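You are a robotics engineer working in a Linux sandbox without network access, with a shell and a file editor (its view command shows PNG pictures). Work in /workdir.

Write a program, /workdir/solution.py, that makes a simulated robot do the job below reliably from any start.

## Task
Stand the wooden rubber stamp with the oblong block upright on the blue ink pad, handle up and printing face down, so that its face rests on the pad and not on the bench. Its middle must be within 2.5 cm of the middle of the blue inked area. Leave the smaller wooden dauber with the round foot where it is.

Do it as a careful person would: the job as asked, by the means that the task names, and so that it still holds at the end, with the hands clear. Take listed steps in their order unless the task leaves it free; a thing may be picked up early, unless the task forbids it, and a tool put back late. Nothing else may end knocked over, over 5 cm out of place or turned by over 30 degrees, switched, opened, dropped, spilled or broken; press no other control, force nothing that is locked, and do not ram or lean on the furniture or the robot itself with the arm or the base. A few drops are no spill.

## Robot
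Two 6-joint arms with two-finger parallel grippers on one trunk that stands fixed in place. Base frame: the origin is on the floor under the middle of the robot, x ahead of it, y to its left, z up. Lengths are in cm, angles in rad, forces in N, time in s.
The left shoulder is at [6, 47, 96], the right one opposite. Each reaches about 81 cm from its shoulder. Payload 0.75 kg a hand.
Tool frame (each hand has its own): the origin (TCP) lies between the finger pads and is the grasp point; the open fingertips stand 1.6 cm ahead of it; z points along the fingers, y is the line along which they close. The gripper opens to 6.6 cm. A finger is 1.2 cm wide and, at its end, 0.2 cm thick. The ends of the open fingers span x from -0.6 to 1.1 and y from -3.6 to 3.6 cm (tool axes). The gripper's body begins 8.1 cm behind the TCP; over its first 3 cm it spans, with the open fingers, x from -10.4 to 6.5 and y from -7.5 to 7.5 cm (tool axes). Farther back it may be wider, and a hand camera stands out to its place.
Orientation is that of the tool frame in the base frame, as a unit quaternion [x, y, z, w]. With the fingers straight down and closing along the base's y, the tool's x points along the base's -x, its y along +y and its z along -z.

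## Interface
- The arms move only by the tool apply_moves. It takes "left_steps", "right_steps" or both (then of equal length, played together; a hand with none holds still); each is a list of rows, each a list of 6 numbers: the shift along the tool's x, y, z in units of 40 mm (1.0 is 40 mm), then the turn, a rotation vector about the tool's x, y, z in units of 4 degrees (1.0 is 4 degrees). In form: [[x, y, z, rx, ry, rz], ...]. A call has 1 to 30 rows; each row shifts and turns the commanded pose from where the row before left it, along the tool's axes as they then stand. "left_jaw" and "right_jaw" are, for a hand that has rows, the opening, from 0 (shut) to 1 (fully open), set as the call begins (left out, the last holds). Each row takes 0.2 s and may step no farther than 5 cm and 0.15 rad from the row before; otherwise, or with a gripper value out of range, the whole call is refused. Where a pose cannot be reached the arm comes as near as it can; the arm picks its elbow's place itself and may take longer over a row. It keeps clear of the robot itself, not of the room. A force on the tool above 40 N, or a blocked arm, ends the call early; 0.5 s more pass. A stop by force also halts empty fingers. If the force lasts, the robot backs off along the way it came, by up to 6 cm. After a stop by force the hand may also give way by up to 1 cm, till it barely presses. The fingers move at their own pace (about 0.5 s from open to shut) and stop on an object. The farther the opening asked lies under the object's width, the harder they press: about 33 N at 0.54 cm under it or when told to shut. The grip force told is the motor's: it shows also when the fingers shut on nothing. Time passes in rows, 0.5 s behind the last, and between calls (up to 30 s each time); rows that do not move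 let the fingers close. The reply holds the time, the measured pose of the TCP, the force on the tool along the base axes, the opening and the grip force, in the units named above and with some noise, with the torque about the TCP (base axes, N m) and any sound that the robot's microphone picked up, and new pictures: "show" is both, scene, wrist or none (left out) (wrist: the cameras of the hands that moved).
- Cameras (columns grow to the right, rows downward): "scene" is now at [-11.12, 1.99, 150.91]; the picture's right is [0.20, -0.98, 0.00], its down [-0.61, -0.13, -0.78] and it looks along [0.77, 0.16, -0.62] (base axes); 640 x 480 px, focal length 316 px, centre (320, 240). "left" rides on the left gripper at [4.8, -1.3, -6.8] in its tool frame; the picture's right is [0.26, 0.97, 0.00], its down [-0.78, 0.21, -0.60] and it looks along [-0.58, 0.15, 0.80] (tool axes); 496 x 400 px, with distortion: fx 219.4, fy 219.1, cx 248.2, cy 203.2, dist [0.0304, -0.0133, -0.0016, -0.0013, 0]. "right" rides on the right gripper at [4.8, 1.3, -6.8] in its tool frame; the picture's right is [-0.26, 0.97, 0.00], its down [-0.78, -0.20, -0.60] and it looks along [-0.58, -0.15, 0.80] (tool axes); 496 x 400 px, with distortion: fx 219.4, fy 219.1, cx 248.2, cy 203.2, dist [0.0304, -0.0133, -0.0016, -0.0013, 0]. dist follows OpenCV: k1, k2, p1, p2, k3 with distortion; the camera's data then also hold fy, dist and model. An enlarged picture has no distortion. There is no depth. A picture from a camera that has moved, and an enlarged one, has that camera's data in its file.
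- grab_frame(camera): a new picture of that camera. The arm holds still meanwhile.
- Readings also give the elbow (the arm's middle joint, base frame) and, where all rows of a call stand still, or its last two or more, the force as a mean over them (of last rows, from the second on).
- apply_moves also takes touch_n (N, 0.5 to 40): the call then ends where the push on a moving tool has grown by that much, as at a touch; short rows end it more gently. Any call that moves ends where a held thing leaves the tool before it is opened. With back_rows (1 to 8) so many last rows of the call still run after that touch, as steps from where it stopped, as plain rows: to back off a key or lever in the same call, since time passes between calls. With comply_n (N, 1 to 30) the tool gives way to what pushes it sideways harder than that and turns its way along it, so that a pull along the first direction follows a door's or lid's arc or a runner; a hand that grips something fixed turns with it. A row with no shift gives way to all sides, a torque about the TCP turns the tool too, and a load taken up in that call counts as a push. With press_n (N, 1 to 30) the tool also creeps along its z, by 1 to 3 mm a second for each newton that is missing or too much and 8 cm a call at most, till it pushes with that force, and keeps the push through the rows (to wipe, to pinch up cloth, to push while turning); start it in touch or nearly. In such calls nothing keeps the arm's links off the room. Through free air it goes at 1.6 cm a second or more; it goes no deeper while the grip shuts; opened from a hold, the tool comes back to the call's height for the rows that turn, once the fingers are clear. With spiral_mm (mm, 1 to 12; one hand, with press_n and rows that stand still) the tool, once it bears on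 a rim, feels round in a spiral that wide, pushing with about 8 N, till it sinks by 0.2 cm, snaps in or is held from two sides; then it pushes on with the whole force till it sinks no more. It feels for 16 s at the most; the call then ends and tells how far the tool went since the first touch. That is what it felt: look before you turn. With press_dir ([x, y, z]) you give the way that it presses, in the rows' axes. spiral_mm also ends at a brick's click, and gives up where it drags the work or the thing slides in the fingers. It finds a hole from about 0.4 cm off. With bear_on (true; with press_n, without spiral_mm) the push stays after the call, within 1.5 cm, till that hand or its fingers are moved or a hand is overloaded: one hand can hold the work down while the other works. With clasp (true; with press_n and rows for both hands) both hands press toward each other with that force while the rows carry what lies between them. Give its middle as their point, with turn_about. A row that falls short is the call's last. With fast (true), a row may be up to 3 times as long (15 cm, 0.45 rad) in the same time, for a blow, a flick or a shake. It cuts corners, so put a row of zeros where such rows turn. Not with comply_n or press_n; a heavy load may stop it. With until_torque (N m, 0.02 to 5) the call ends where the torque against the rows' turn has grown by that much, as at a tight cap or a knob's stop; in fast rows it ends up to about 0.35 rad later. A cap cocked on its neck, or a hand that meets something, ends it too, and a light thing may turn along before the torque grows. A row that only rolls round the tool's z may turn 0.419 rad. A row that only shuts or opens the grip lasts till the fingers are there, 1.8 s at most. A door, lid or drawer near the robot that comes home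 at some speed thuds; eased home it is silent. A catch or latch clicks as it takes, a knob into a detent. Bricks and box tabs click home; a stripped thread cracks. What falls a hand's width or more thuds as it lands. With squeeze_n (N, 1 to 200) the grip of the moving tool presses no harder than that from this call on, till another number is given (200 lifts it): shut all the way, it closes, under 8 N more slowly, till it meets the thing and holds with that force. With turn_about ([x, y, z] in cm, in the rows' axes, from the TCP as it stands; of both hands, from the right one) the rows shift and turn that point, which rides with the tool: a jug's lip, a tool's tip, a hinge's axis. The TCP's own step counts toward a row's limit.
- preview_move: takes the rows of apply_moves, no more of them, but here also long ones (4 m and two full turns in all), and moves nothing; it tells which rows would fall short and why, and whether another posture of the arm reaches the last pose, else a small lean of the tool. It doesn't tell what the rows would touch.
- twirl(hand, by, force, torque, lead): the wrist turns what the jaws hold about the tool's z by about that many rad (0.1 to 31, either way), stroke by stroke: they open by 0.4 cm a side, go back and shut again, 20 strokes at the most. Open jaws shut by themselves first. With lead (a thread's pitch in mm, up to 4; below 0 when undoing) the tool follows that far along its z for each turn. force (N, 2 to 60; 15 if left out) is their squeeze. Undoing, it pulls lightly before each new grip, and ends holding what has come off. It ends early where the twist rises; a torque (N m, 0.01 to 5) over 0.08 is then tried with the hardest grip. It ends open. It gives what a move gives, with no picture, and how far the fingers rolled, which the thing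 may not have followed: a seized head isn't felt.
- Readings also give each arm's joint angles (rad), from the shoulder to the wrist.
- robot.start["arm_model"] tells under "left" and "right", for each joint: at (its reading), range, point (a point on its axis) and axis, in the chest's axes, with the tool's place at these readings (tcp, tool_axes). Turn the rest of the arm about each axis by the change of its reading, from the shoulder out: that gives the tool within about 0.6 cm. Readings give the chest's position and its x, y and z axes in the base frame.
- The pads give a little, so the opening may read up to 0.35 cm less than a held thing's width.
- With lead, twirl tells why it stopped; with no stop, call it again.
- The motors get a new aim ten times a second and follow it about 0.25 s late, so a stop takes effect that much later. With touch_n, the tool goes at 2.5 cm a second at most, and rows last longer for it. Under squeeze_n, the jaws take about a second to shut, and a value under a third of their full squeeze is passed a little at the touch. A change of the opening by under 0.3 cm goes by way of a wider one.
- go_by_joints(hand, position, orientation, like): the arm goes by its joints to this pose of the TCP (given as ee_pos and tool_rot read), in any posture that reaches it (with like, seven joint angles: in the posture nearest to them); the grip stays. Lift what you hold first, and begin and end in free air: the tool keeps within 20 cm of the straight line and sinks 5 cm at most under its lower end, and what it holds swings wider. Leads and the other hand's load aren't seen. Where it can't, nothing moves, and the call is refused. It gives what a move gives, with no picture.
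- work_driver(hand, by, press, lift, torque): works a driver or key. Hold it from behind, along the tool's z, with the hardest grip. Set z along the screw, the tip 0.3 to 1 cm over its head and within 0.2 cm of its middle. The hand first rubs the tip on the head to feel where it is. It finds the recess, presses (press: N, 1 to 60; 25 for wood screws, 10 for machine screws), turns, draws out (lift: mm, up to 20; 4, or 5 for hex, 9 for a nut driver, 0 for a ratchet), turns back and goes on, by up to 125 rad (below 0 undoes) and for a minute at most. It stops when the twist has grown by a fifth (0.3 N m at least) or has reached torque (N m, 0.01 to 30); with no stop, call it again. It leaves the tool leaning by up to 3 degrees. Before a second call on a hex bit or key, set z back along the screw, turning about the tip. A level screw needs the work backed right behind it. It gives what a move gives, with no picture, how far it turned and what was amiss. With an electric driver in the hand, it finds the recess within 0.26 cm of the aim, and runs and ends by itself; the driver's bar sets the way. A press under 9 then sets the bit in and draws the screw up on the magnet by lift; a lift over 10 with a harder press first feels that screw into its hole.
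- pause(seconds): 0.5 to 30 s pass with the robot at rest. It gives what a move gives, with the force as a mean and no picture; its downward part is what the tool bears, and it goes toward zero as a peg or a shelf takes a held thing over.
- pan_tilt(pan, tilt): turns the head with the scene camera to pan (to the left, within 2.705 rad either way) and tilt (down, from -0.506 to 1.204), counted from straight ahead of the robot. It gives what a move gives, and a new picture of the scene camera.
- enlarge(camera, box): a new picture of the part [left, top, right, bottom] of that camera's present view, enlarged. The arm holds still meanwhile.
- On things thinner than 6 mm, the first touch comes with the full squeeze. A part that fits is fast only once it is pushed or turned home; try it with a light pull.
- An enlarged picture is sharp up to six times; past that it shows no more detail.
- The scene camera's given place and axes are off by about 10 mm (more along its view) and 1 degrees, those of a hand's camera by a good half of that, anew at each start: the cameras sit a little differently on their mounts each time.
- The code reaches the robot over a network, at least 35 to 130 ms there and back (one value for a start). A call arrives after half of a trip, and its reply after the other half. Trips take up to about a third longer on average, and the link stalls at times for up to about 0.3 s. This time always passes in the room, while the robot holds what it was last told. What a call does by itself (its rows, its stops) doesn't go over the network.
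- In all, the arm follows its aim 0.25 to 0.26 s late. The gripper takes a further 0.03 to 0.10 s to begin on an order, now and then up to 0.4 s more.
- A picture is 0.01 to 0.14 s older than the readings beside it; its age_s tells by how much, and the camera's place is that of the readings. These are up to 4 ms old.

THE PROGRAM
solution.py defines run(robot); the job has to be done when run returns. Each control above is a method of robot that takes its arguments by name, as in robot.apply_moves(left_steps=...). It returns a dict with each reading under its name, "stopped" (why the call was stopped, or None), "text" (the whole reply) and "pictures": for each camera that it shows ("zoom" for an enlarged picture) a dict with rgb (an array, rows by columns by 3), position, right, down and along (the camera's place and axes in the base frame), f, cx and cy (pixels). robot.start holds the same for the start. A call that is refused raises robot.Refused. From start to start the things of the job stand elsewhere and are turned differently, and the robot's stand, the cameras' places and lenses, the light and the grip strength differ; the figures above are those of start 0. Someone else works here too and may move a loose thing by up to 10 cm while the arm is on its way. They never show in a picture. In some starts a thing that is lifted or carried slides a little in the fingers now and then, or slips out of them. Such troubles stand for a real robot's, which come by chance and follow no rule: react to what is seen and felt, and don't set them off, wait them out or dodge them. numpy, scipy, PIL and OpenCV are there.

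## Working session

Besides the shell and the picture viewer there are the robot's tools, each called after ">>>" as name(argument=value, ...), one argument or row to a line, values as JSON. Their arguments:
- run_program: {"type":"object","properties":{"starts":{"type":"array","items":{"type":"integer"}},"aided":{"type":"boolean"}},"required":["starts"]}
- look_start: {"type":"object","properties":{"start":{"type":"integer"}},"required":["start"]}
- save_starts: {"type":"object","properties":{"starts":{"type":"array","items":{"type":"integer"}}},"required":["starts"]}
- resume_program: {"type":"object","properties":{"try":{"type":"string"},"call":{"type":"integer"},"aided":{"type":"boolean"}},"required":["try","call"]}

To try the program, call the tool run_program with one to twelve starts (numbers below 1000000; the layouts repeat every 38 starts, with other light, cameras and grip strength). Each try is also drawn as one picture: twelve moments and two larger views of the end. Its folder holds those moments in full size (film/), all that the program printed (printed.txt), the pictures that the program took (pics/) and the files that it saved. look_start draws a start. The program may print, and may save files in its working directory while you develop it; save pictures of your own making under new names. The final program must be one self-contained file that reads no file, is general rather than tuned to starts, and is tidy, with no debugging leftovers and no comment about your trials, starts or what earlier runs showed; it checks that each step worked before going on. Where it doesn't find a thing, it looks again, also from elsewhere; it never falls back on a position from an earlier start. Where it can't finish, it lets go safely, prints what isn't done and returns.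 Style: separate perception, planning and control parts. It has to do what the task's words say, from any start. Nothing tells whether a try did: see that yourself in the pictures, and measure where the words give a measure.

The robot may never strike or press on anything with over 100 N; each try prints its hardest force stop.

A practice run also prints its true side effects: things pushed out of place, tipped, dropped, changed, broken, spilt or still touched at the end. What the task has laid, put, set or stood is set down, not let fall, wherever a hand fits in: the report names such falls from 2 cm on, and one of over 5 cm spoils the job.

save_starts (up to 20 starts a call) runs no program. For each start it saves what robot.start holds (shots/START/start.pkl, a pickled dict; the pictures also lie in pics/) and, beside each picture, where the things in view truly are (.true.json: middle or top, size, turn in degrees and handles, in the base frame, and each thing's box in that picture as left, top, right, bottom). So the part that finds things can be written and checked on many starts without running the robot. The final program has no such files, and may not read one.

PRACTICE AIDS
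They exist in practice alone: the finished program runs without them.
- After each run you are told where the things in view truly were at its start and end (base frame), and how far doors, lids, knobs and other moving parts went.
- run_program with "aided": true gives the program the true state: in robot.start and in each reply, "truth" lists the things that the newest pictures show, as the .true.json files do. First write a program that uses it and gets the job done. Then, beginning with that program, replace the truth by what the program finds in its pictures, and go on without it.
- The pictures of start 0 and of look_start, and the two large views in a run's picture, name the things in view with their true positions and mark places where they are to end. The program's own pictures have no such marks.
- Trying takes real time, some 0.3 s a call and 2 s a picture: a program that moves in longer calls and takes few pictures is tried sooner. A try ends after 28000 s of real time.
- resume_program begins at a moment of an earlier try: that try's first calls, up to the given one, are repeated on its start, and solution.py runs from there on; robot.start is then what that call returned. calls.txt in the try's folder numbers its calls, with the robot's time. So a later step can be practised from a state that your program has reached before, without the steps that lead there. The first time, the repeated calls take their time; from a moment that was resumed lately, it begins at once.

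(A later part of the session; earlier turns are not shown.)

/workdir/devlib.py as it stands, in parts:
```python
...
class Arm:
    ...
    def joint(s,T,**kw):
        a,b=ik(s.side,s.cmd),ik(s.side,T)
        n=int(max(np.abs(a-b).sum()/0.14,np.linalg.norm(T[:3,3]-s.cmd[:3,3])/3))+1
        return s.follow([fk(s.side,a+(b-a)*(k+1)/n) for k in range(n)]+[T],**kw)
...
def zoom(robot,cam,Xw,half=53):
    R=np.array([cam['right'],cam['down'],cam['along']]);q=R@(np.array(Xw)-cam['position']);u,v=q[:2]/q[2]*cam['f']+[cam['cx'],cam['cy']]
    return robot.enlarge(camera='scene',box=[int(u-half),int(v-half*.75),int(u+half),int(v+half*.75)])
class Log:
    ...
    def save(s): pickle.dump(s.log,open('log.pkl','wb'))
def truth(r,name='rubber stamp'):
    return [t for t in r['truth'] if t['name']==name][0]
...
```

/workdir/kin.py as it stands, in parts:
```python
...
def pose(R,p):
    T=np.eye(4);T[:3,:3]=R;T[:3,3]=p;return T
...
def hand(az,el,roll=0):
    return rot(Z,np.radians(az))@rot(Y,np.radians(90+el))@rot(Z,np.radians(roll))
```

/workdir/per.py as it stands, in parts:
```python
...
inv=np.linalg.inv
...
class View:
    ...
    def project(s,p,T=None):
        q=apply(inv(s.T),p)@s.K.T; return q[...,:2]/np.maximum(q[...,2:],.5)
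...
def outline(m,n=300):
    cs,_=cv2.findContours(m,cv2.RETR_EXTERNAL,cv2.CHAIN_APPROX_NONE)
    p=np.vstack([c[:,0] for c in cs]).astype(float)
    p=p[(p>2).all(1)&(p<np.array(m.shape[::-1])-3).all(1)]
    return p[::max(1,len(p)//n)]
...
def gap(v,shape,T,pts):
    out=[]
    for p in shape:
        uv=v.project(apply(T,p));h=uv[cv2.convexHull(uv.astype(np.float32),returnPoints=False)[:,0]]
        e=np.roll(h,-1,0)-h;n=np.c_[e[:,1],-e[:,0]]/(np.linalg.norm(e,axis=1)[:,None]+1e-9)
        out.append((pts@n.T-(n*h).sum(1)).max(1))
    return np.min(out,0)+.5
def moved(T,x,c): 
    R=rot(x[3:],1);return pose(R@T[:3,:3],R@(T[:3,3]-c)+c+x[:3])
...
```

View /workdir/tmp/a.png

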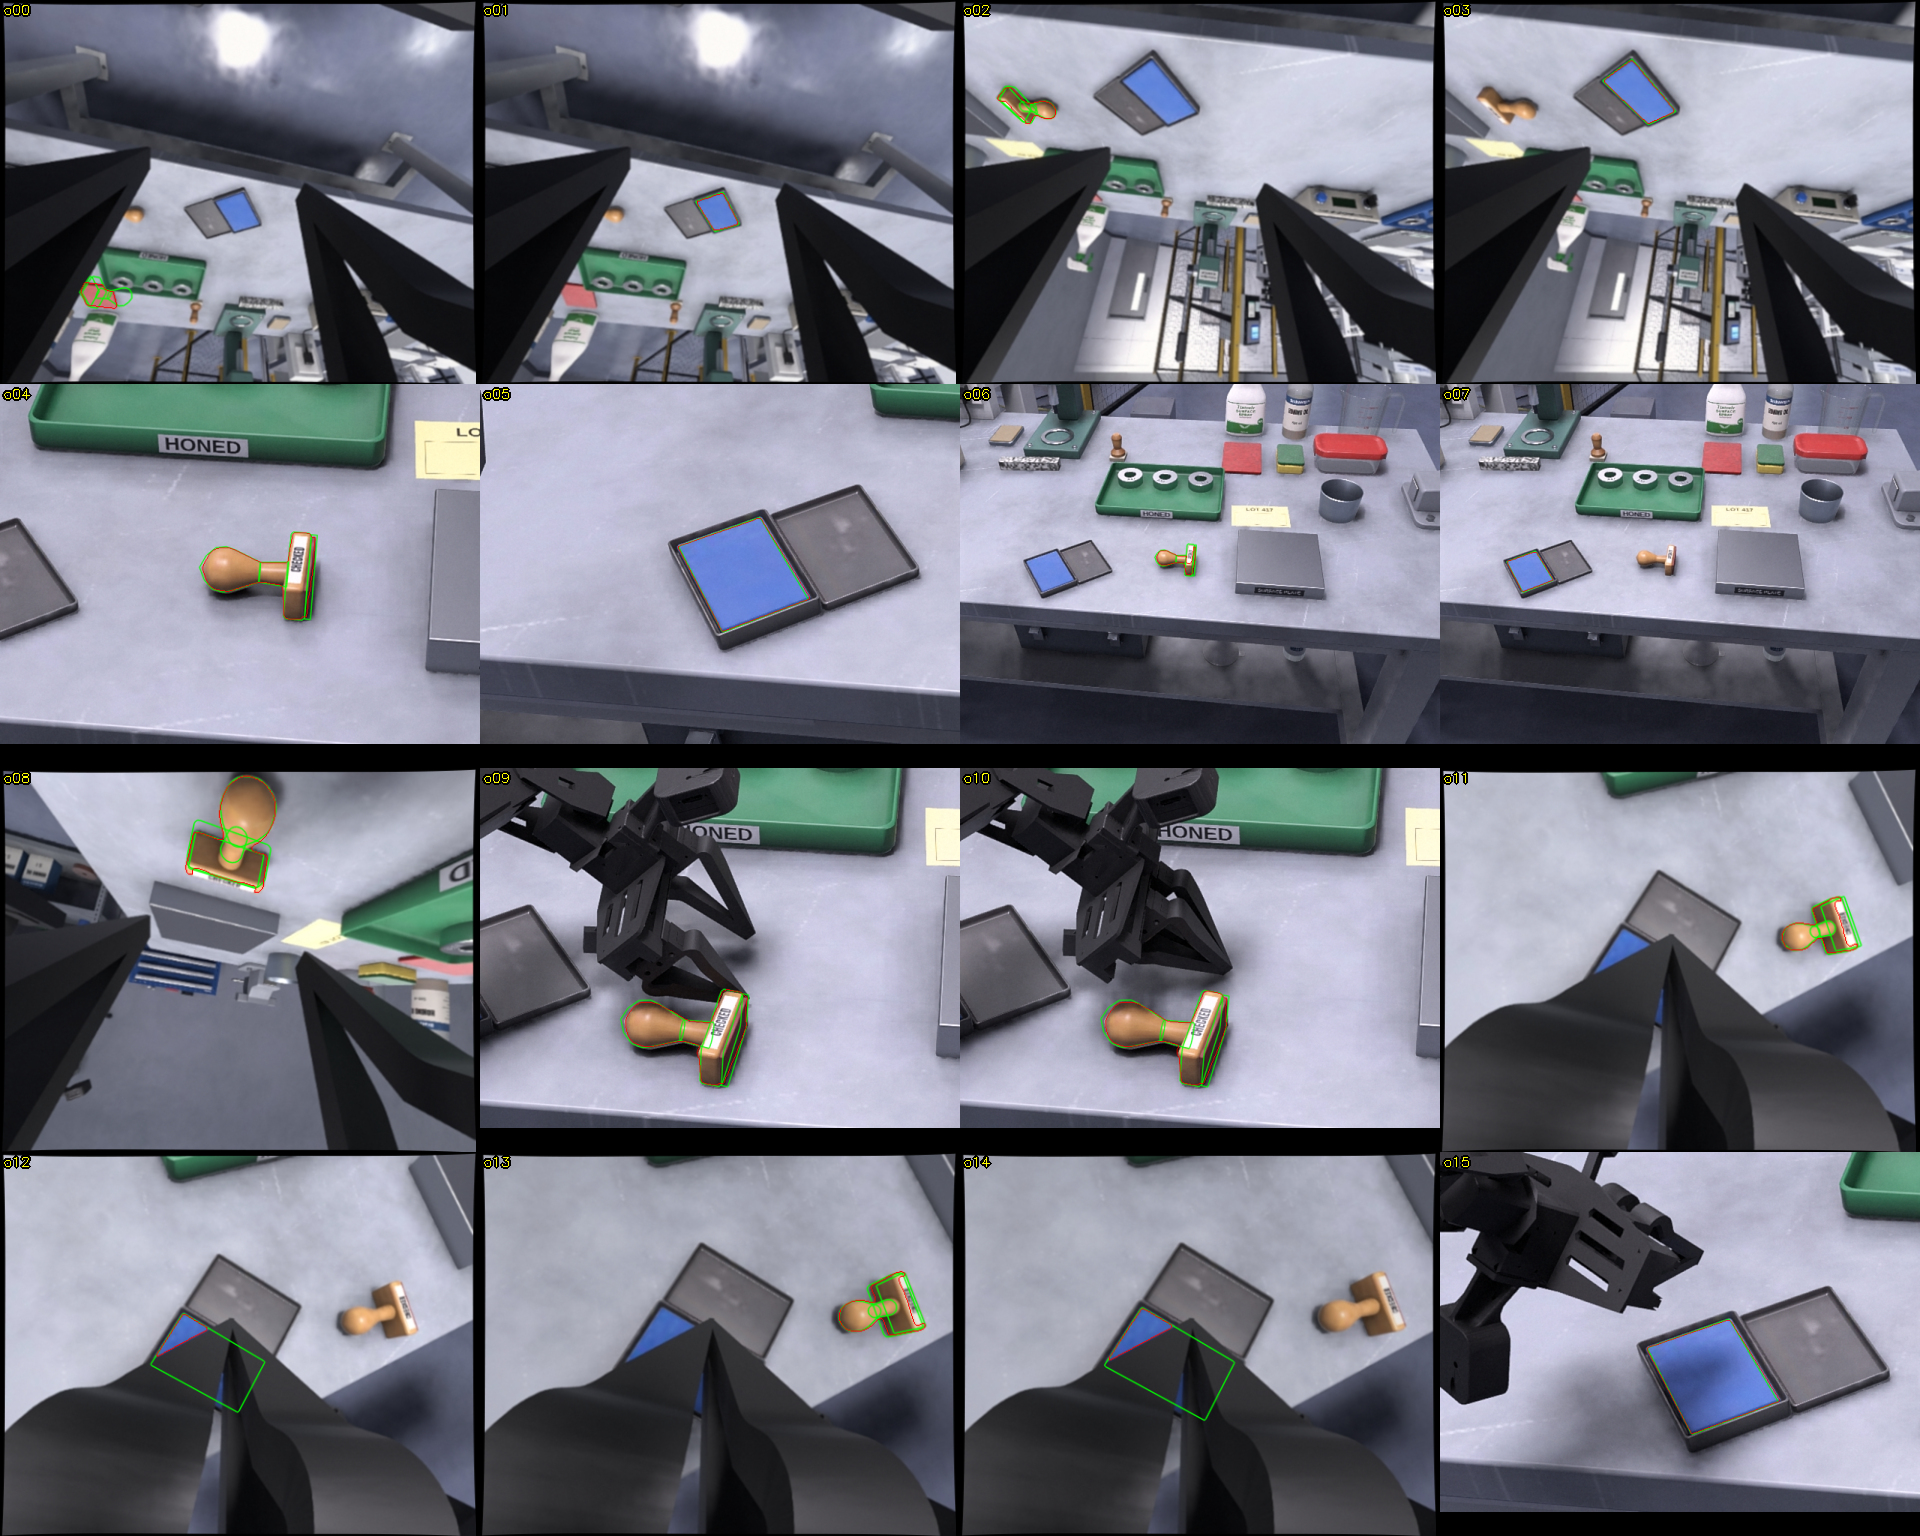

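```bash
cd /workdir; cat > tmp/t2.py <<'E'
import sys; sys.path.insert(0,'.')
from per import *
import pickle
ims=[]
for s in (1,2,3,4,5,6,11,24):
    st=pickle.load(open(f'shots/{s}/start.pkl','rb'))
    for side in ('left','right'):
        p=st['pictures'][side];v=View(p)
        tool=pose(Rot.from_quat(st[side+'_tool_rot']).as_matrix(),st[side+'_ee_pos'])
        print(s,side,p['f'],p['cx'],p['cy'],p['dist'],np.round((inv(tool)@v.T)[:3,3],2),st[side+'_gripper_width'])
        ims.append((255*(v.rgb[100:300,60:436,::-1]/255.)**.7).astype(np.uint8))
cv2.imwrite('tmp/a.png',np.vstack([np.hstack(ims[k:k+4]) for k in range(0,16,4)]))
E
python3 tmp/t2.py
```

```text
1 left 219.4 248.2 203.2 [ 0.0304 -0.0133 -0.0016 -0.0013  0.    ] [ 4.69 -1.37 -6.85] 6.61
1 right 219.4 248.2 203.2 [ 0.0304 -0.0133 -0.0016 -0.0013  0.    ] [ 4.71  1.17 -6.74] 6.61
2 left 219.4 248.2 203.2 [ 0.0304 -0.0133 -0.0016 -0.0013  0.    ] [ 4.81 -1.34 -6.84] 6.6
2 right 219.4 248.2 203.2 [ 0.0304 -0.0133 -0.0016 -0.0013  0.    ] [ 4.82  1.19 -6.75] 6.6
3 left 219.4 248.2 203.2 [ 0.0304 -0.0133 -0.0016 -0.0013  0.    ] [ 4.63 -1.27 -6.87] 6.59
3 right 219.4 248.2 203.2 [ 0.0304 -0.0133 -0.0016 -0.0013  0.    ] [ 4.65  1.25 -6.75] 6.59
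4 left 219.4 248.2 203.2 [ 0.0304 -0.0133 -0.0016 -0.0013  0.    ] [ 4.74 -1.19 -6.85] 6.61
4 right 219.4 248.2 203.2 [ 0.0304 -0.0133 -0.0016 -0.0013  0.    ] [ 4.73  1.33 -6.76] 6.61
5 left 219.4 248.2 203.2 [ 0.0304 -0.0133 -0.0016 -0.0013  0.    ] [ 4.69 -1.32 -6.85] 6.6
5 right 219.4 248.2 203.2 [ 0.0304 -0.0133 -0.0016 -0.0013  0.    ] [ 4.69  1.2  -6.75] 6.6
6 left 219.4 248.2 203.2 [ 0.0304 -0.0133 -0.0016 -0.0013  0.    ] [ 4.79 -1.18 -6.83] 6.6
6 right 219.4 248.2 203.2 [ 0.0304 -0.0133 -0.0016 -0.0013  0.    ] [ 4.75  1.33 -6.75] 6.6
11 left 219.4 248.2 203.2 [ 0.0304 -0.0133 -0.0016 -0.0013  0.    ] [ 4.77 -1.16 -6.83] 6.6
11 right 219.4 248.2 203.2 [ 0.0304 -0.0133 -0.0016 -0.0013  0.    ] [ 4.72  1.35 -6.78] 6.6
24 left 219.4 248.2 203.2 [ 0.0304 -0.0133 -0.0016 -0.0013  0.    ] [ 4.86 -1.3  -6.82] 6.59
24 right 219.4 248.2 203.2 [ 0.0304 -0.0133 -0.0016 -0.0013  0.    ] [ 4.81  1.23 -6.74] 6.59
```

View /workdir/tmp/a.png

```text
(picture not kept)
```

```bash
cd /workdir; cat > solution.py <<'E'
import sys; sys.path.insert(0,'/workdir')
from devlib import *
import io,contextlib
def run(robot):
    robot=Log(robot)
    try:
        with open('trace.txt','w') as f, contextlib.redirect_stdout(f): go(robot)
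    finally: robot.save()
def go(robot):
    L=Arm(robot,'left');Rr=Arm(robot,'right')
    Rr.joint(pose(hand(35,78),[42,-32,110]),show='wrist')
    Rr.joint(pose(hand(15,70),[36,-46,110]),show='wrist')
    L.joint(pose(hand(-25,78),[42,32,110]),show='wrist')
    L.joint(pose(hand(-5,70),[36,46,110]),show='wrist')
    r=robot.pan_tilt(pan=0.05,tilt=0.75);cam=r['pictures']['scene']
    t=truth(r);pad=np.array(truth(r,'ink pad')['top'])
    robot.enlarge(camera='scene',box=[160,120,480,360])
    zoom(robot,cam,t['centre']);zoom(robot,cam,pad)
E
```

```text
(no output)
```

>>> run_program(
  starts=[1,5,7,11,13,14,16,18,24,25,27,34],
  aided=true,
)

```text
start 1: the program ran to its end; ended at 17 s after 8 calls; force stops 0; side effects: none; picture: runs/006_start1/film.png
truly, at the start (base frame, cm): rubber stamp middle [58.6, -2.4, 88.0], turned 63.0 degrees; ink pad top [59.0, -3.5, 86.4], turned 95.0 degrees; ink pad middle [55.4, -3.8, 85.8], turned 95.0 degrees; surface plate middle [63.0, -22.2, 86.5], turned -90.0 degrees
truly, at the end (base frame, cm): rubber stamp middle [58.6, -2.4, 88.0], turned 63.0 degrees; ink pad top [59.0, -3.5, 86.4], turned 95.0 degrees; surface plate middle [63.0, -22.2, 86.5], turned -90.0 degrees

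start 5: the program ran to its end; ended at 19 s after 8 calls; force stops 0; side effects: none; picture: runs/006_start5/film.png
truly, at the start (base frame, cm): rubber stamp middle [57.9, 3.6, 87.5], turned 0.0 degrees; ink pad top [59.5, 10.8, 86.4], turned 90.0 degrees; ink pad middle [55.9, 10.8, 85.8], turned 90.0 degrees; surface plate middle [59.0, -16.0, 86.5], turned -90.0 degrees
truly, at the end (base frame, cm): rubber stamp middle [57.9, 3.6, 87.5], turned 0.0 degrees; ink pad top [59.5, 10.8, 86.4], turned 90.0 degrees; surface plate middle [59.0, -16.0, 86.5], turned -90.0 degrees

start 7: the program ran to its end; ended at 20 s after 9 calls; force stops 0; side effects: none; picture: runs/006_start7/film.png
truly, at the start (base frame, cm): rubber stamp middle [59.8, 10.5, 86.6], turned -39.0 degrees; ink pad top [59.9, 21.4, 86.4], turned 129.0 degrees; ink pad middle [57.1, 19.2, 85.8], turned 129.0 degrees; surface plate middle [59.4, -6.0, 86.5], turned -90.0 degrees
truly, at the end (base frame, cm): rubber stamp middle [59.8, 10.5, 86.6], turned -39.0 degrees; ink pad top [59.9, 21.4, 86.4], turned 129.0 degrees; ink pad middle [57.1, 19.2, 85.8], turned 129.0 degrees

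start 11: the program ran to its end; ended at 17 s after 8 calls; force stops 0; side effects: none; picture: runs/006_start11/film.png
truly, at the start (base frame, cm): rubber stamp middle [64.6, -6.0, 86.6], turned 0.0 degrees; ink pad top [65.0, 11.6, 86.4], turned -71.0 degrees
truly, at the end (base frame, cm): rubber stamp middle [64.6, -6.0, 86.6], turned 0.0 degrees; ink pad top [65.0, 11.6, 86.4], turned -71.0 degrees; surface plate middle [65.6, -26.0, 86.5], turned -90.0 degrees

start 13: the program ran to its end; ended at 19 s after 8 calls; force stops 0; side effects: none; picture: runs/006_start13/film.png
truly, at the start (base frame, cm): rubber stamp middle [67.0, -5.0, 86.8], turned 1.0 degrees; ink pad top [59.8, -2.4, 86.4], turned -77.0 degrees; ink pad middle [63.3, -1.6, 85.8], turned -77.0 degrees
truly, at the end (base frame, cm): rubber stamp middle [67.0, -5.0, 86.8], turned 1.0 degrees; ink pad top [59.8, -2.4, 86.4], turned -77.0 degrees; surface plate middle [68.0, -27.2, 86.5], turned -90.0 degrees

start 14: the program ran to its end; ended at 18 s after 8 calls; force stops 0; side effects: none; picture: runs/006_start14/film.png
truly, at the start (base frame, cm): rubber stamp middle [56.6, -4.5, 87.6], turned -1.0 degrees; ink pad top [56.8, -2.1, 86.4], turned -12.0 degrees; surface plate middle [57.6, -26.0, 86.5], turned -90.0 degrees; ink pad middle [57.6, 1.5, 85.8], turned -12.0 degrees
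truly, at the end (base frame, cm): rubber stamp middle [56.6, -4.5, 87.6], turned -1.0 degrees; ink pad top [56.8, -2.1, 86.4], turned -12.0 degrees; surface plate middle [57.6, -26.0, 86.5], turned -90.0 degrees

start 16: the program ran to its end; ended at 18 s after 8 calls; force stops 0; side effects: none; picture: runs/006_start16/film.png
truly, at the start (base frame, cm): rubber stamp middle [58.0, -13.2, 86.8], turned -4.0 degrees; ink pad top [52.1, -3.9, 86.4], turned -129.0 degrees; ink pad middle [54.9, -6.2, 85.8], turned -129.0 degrees; surface plate middle [58.4, -26.0, 86.5], turned -90.0 degrees
truly, at the end (base frame, cm): rubber stamp middle [58.0, -13.2, 86.8], turned -4.0 degrees; ink pad top [52.1, -3.9, 86.4], turned -129.0 degrees; surface plate middle [58.4, -26.0, 86.5], turned -90.0 degrees

start 18: the program ran to its end; ended at 17 s after 8 calls; force stops 0; side effects: none; picture: runs/006_start18/film.png
truly, at the start (base frame, cm): rubber stamp middle [69.1, -1.0, 86.6], turned 0.0 degrees; ink pad top [66.8, 16.8, 86.4], turned -148.0 degrees
truly, at the end (base frame, cm): rubber stamp middle [69.1, -1.0, 86.6], turned 0.0 degrees; ink pad top [66.8, 16.8, 86.4], turned -148.0 degrees

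start 24: the program ran to its end; ended at 18 s after 8 calls; force stops 0; side effects: none; picture: runs/006_start24/film.png
truly, at the start (base frame, cm): rubber stamp middle [62.0, 3.1, 86.6], turned 0.0 degrees; ink pad top [70.6, 16.4, 86.4], turned 96.0 degrees
truly, at the end (base frame, cm): rubber stamp middle [62.0, 3.1, 86.6], turned 0.0 degrees; ink pad top [70.6, 16.4, 86.4], turned 96.0 degrees

start 25: the program ran to its end; ended at 18 s after 8 calls; force stops 0; side effects: none; picture: runs/006_start25/film.png
truly, at the start (base frame, cm): rubber stamp middle [56.2, -7.6, 87.2], turned 58.0 degrees; ink pad top [55.2, -0.6, 86.4], turned 166.0 degrees; ink pad middle [54.4, -4.1, 85.8], turned 166.0 degrees; surface plate middle [58.9, -26.0, 86.5], turned -90.0 degrees
truly, at the end (base frame, cm): rubber stamp middle [56.2, -7.6, 87.2], turned 58.0 degrees; ink pad top [55.2, -0.6, 86.4], turned 166.0 degrees; surface plate middle [58.9, -26.0, 86.5], turned -90.0 degrees

start 27: the program ran to its end; ended at 19 s after 8 calls; force stops 0; side effects: none; picture: runs/006_start27/film.png
truly, at the start (base frame, cm): rubber stamp middle [61.6, -4.9, 86.6], turned -4.0 degrees; ink pad top [63.2, 7.4, 86.4], turned 105.0 degrees; ink pad middle [59.7, 6.5, 85.8], turned 105.0 degrees
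truly, at the end (base frame, cm): rubber stamp middle [61.6, -4.9, 86.6], turned -4.0 degrees; ink pad top [63.2, 7.4, 86.4], turned 105.0 degrees

start 34: the program ran to its end; ended at 19 s after 8 calls; force stops 0; side effects: none; picture: runs/006_start34/film.png
truly, at the start (base frame, cm): rubber stamp middle [56.2, 11.2, 87.4], turned -5.0 degrees; ink pad top [59.4, 16.5, 86.4], turned 30.0 degrees; surface plate middle [57.8, -6.0, 86.5], turned -90.0 degrees; ink pad middle [57.6, 19.6, 85.8], turned 30.0 degrees
truly, at the end (base frame, cm): rubber stamp middle [56.2, 11.2, 87.4], turned -5.0 degrees; ink pad top [59.4, 16.5, 86.4], turned 30.0 degrees; ink pad middle [57.6, 19.6, 85.8], turned 30.0 degrees
```

```bash
cd /workdir; cat > tmp/t3.py <<'E'
import sys; sys.path.insert(0,'.')
from per import *
import pickle,glob
ims=[];maps=[]
for d in sorted(glob.glob('runs/006_*')):
    log=pickle.load(open(d+'/log.pkl','rb'))
    for side in ('left','right'):
        vs=[View(r['pictures'][side]) for n,k,r in log if side in r['pictures']]
        g=np.max([cv2.GaussianBlur(v.rgb.mean(2),(0,0),1) for v in vs],0)
        ims.append(cv2.resize(g,None,fx=.6,fy=.6))
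    v=View(log[6][2]['pictures']['zoom'])
    x,y=np.meshgrid(np.arange(95,35,-.25),np.arange(55,-50,-.25),indexing='ij')
    uv=v.project(np.stack([x,y,np.full(x.shape,85.)],-1)).astype(np.float32)
    maps.append(cv2.remap(v.rgb,uv[...,0],uv[...,1],cv2.INTER_LINEAR)[...,::-1])
cv2.imwrite('tmp/a.png',np.vstack([np.hstack(ims[k:k+6]) for k in range(0,24,6)]))
cv2.imwrite('tmp/b.png',np.vstack([np.hstack(maps[k:k+4]) for k in range(0,12,4)]))
E
python3 tmp/t3.py
```

```text
Traceback (most recent call last):
  File "/workdir/tmp/t3.py", line 11, in <module>
    v=View(log[6][2]['pictures']['zoom'])
           ~~~~~~~~~~~~~~~~~~~~~^^^^^^^^
KeyError: 'zoom'
```

View /workdir/tmp/a.png

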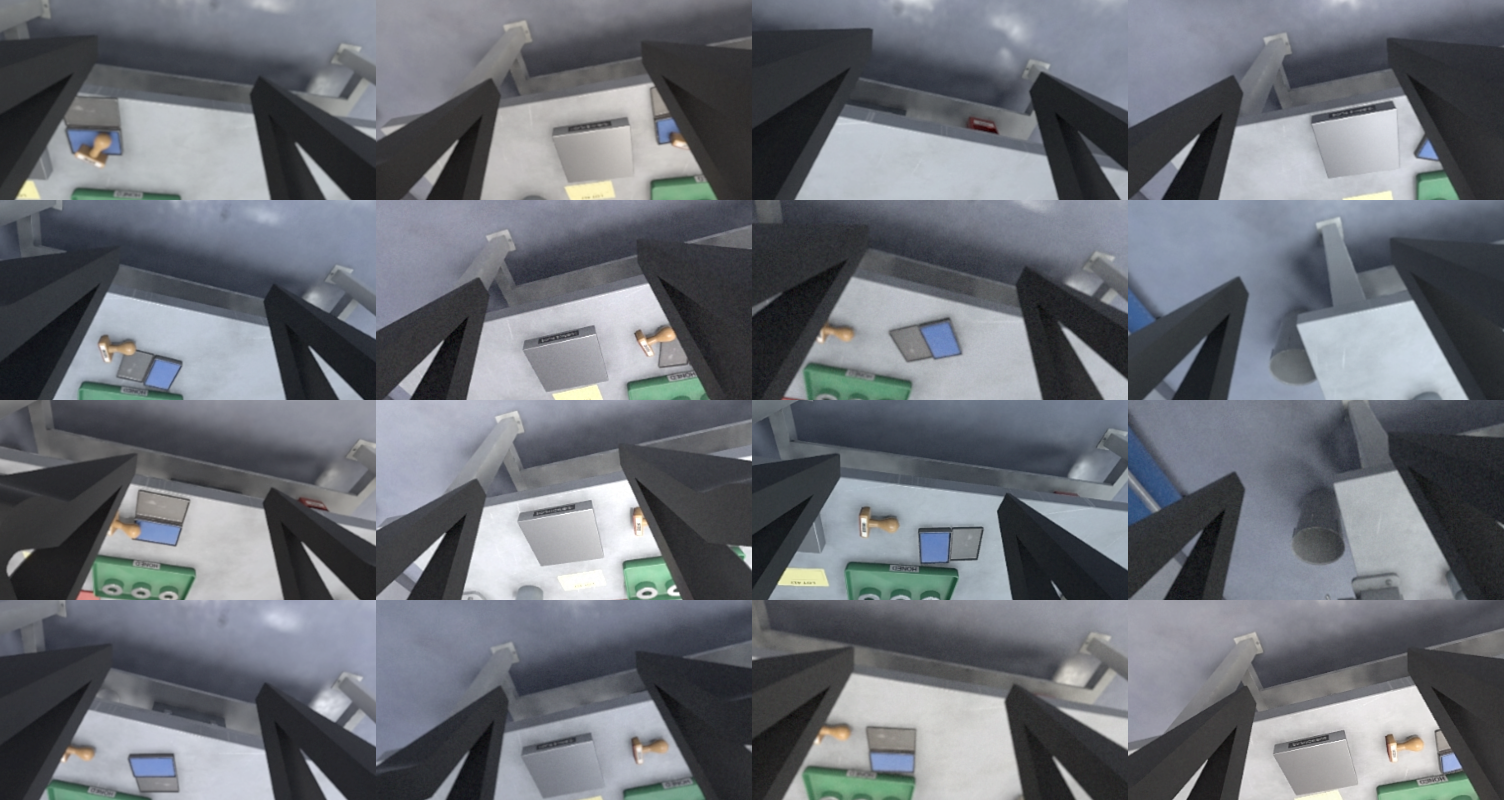

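View /workdir/tmp/b.png

```text
The path /workdir/tmp/b.png does not exist. Please provide a valid path.
```

```bash
cd /workdir; sed -i "s/log\[6\]\[2\]/log[-3][2]/" tmp/t3.py; python3 tmp/t3.py; ls -la tmp/a.png tmp/b.png
```

```text
-rw-r--r-- 1 agent agent  788210 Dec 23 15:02 tmp/a.png
-rw-r--r-- 1 agent agent 1671374 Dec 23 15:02 tmp/b.png[ WARN:0@2.183] global loadsave.cpp:1063 imwrite_ Unsupported depth image for selected encoder is fallbacked to CV_8U.
```

View /workdir/tmp/a.png

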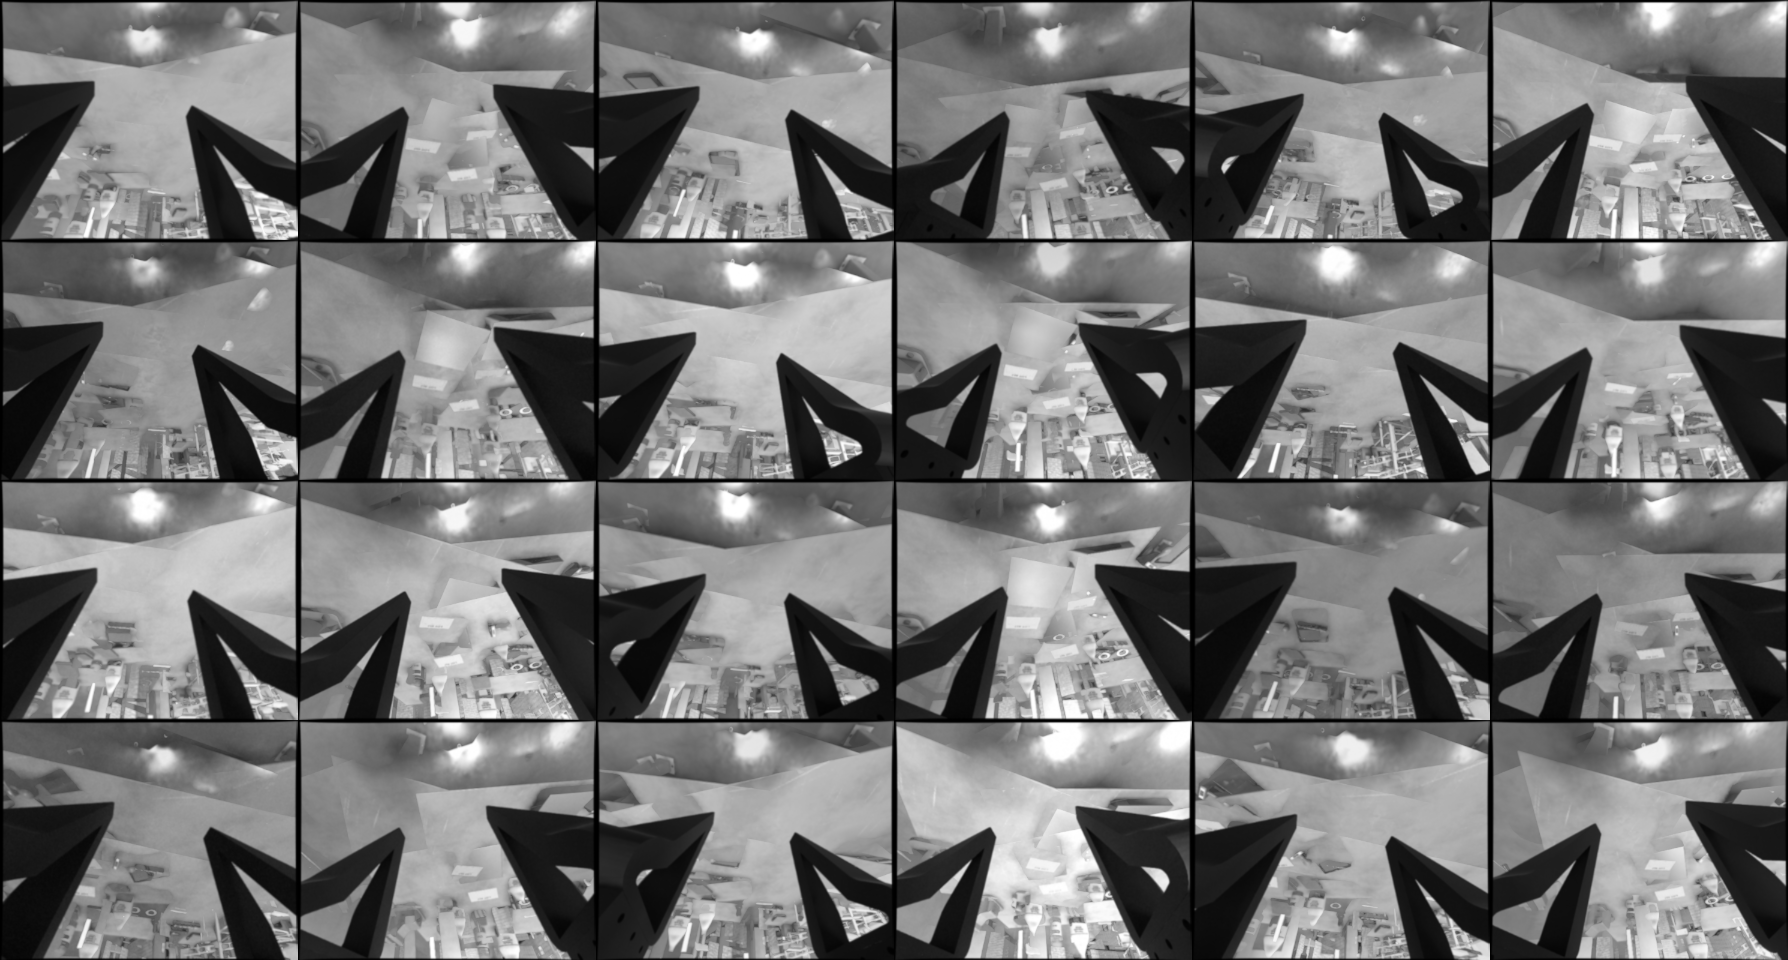

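View /workdir/tmp/b.png

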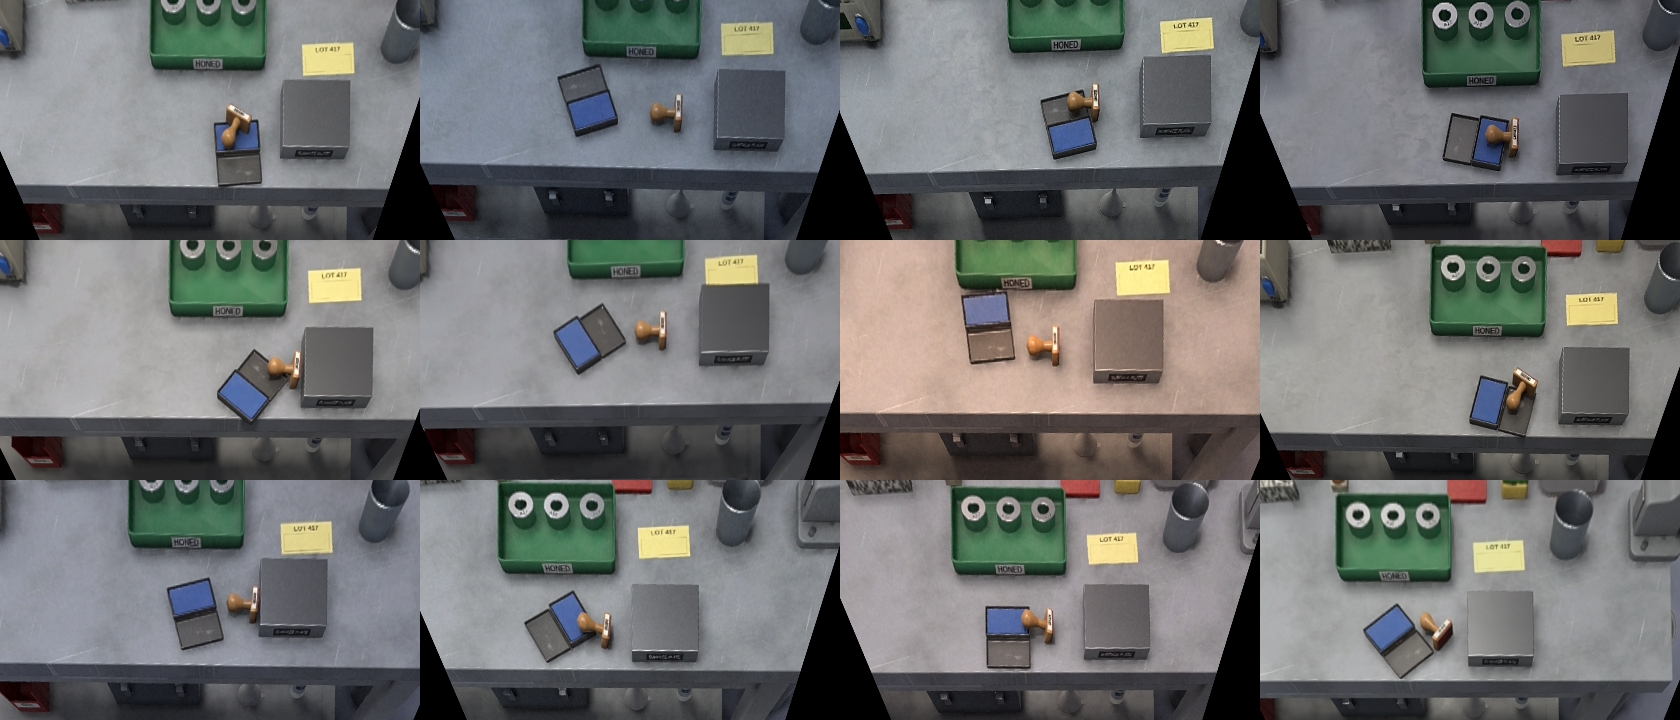

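```bash
cd /workdir; cat > tmp/t4.py <<'E'
import sys; sys.path.insert(0,'.')
from per import *
import pickle,glob
np.set_printoptions(precision=2,suppress=True,linewidth=170)
def fingers(p,h=3.3):
    x0,x1,t,a,b,c,d,e=p
    P=np.array([[x0,0,1.6],[x1,0,1.6],[x0,t,1.6],[x1,t,1.6],[a,c,-1.4],[b,c,-1.4],[a,d,-1.4],[b,d,-1.4]])+[0,h,0]
    return [P*[1,-1,1],P]
obs=[]
for d in sorted(glob.glob('runs/006_*')):
    log=pickle.load(open(d+'/log.pkl','rb'))
    for side in ('left','right'):
        vs=[View(r['pictures'][side]) for n,k,r in log if side in r['pictures']]
        r=log[0][2];tool=pose(Rot.from_quat(r[side+'_tool_rot']).as_matrix(),r[side+'_ee_pos'])
        v=vs[0];v.T=inv(tool)@v.T
        g=np.max([cv2.GaussianBlur(w.rgb.mean(2),(0,0),.8) for w in vs],0)
        hi=cv2.dilate(g,np.ones((7,7)));lo=cv2.erode(g,np.ones((7,7)));ref=np.percentile(g[130:280],75)
        m=((g<.33*ref)|((lo<.33*ref)&(g<(hi+lo)/2))).astype(np.uint8)
        m[:100]=0;m[320:]=0;m[:,:20]=0;m[:,-20:]=0
        n,lab,st,ce=cv2.connectedComponentsWithStats(m);ks=sorted(np.argsort(-st[1:,4])[:2]+1,key=lambda k:ce[k,0]);pts=[]
        for k,sg in zip(ks,(-1,1)):
            o=outline((lab==k).astype(np.uint8),9999);a,b=v.project(np.array([[0,sg*3.3,1.6],[0,sg*4,-1]]))
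            ap=o[np.argmax(o@(a-b))];o=o[np.linalg.norm(o-ap,axis=1)<60];h=cv2.convexHull(o.astype(np.float32))
            pts.append(o[[cv2.pointPolygonTest(h,tuple(q),True)<3 for q in o]][::2])
        obs.append((v,np.vstack(pts)))
p0=np.array([-.1,.9,.2,-1.3,1.3,.3,1.4,0]);sig=np.array([.6,.6,.6,.008,.008,.008])
def one(sh,v,pts,x,sc=1.):
    r=gap(v,sh,moved(np.eye(4),x,v.T[:3,3]),pts)/sc;return np.r_[np.sign(r)*np.sqrt(np.log1p(r*r)),x/sig]
xs=[]
for v,pts in obs:
    x=np.zeros(6)
    for sc in (15,3): x=least_squares(lambda x:one(fingers(p0),v,pts,x,sc),x).x
    xs.append(x)
import scipy.sparse as sp
def f(z): sh=fingers(z[:8]);return np.concatenate([one(sh,v,pts,z[8+6*i:14+6*i]) for i,(v,pts) in enumerate(obs)])
S=sp.hstack([np.ones((sum(len(p)+6 for v,p in obs),8)),sp.block_diag([np.ones((len(p)+6,6)) for v,p in obs])])
z=least_squares(f,np.r_[p0,np.ravel(xs)],jac_sparsity=S,x_scale='jac',max_nfev=60).x
print(z[:8]);xs=z[8:].reshape(-1,6)
for x,(v,pts) in zip(xs,obs): print(x[:3],np.degrees(x[3:]),np.abs(gap(v,fingers(z[:8]),moved(np.eye(4),x,v.T[:3,3]),pts)).mean().round(2))
print(xs.mean(0))
E
python3 tmp/t4.py
cat > tmp/t5.py <<'E'
import sys; sys.path.insert(0,'.')
from per import *
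import pickle,glob
maps=[]
for d in sorted(glob.glob('runs/006_*')):
    log=pickle.load(open(d+'/log.pkl','rb'))
    v=View(log[-3][2]['pictures']['zoom'])
    L=np.log(cv2.GaussianBlur(v.rgb.astype(np.float32),(0,0),.9)+10)
    e=cv2.morphologyEx(L,cv2.MORPH_GRADIENT,np.ones((3,3))).max(2)
    x,y=np.meshgrid(np.arange(95,35,-.25),np.arange(55,-50,-.25),indexing='ij')
    uv=v.project(np.stack([x,y,np.full(x.shape,85.)],-1)).astype(np.float32)
    top=cv2.remap(v.rgb,uv[...,0],uv[...,1],cv2.INTER_LINEAR)[...,::-1].copy()
    e=cv2.remap(e,uv[...,0],uv[...,1],cv2.INTER_LINEAR,borderValue=1)
    disk=cv2.getStructuringElement(cv2.MORPH_ELLIPSE,(9,9))
    sm=cv2.erode((e<.10).astype(np.uint8),disk)
    n,lab,st,ce=cv2.connectedComponentsWithStats(sm);b=cv2.dilate((lab==1+np.argmax(st[1:,4])).astype(np.uint8),disk)
    b=cv2.morphologyEx(b,cv2.MORPH_CLOSE,np.ones((5,5)))
    top[b>0,1]=200
    maps.append(top)
cv2.imwrite('tmp/b.png',np.vstack([np.hstack(maps[k:k+4]) for k in range(0,12,4)]))
E
python3 tmp/t5.py
```

```text
[-0.26  0.73  0.16 -1.29  1.37  0.27  1.38  0.  ]
[ 0.3  -0.55 -0.37] [0.16 0.01 0.11] 0.24
[0.03 0.03 0.28] [ 0.04 -0.16 -0.09] 0.24
[ 0.02  0.08 -0.1 ] [-0.22  0.15  0.28] 0.24
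[-0.75  0.1   0.96] [ 0.58  0.09 -1.03] 0.91
[-0.91  0.56  1.  ] [ 0.17  0.03 -0.2 ] 0.23
[ 0.48 -0.46  0.93] [ 1.15  0.03 -2.22] 1.99
[ 0.52  0.04 -0.2 ] [ 0.14 -0.1  -0.31] 0.22
[ 0.2   0.04 -0.29] [-0.01 -0.06 -0.03] 0.23
[-0.6  -0.39  0.42] [-0.22 -0.22  0.46] 0.23
[-0.01 -0.48  1.12] [0.05 0.12 0.13] 0.29
[ 0.53  0.71 -0.01] [ 0.33  0.21 -0.75] 0.24
[ 0.16 -0.34 -0.17] [-0.2   0.36  0.44] 0.23
[ 0.14 -0.31 -0.48] [ 0.29  0.15 -0.48] 0.23
[ 0.04  0.39 -0.42] [-0.23 -0.09  0.12] 0.24
[-0.68  0.45  0.47] [ 0.22 -0.05 -0.42] 0.25
[0.01 0.5  0.13] [-0.27 -0.04  0.14] 0.24
[ 0.65  0.23 -0.58] [-0.06  0.    0.31] 0.26
[-0.44  0.04  0.16] [-0.19 -0.01  0.15] 0.26
[ 0.77  0.82 -0.49] [-0.26 -0.17  0.36] 0.26
[-0.03 -0.18  0.47] [ 0.23  0.16 -0.12] 0.23
[-0.5   0.79  0.79] [-0.51 -0.64  0.5 ] 0.26
[-0.06 -0.8   0.59] [0.12 0.16 0.15] 0.24
[-0.13  0.17 -0.69] [ 0.16 -0.07 -0.18] 0.23
[0.24 0.11 0.45] [0.04 0.27 0.07] 0.26
[-0.    0.06  0.16  0.    0.   -0.  ]
```

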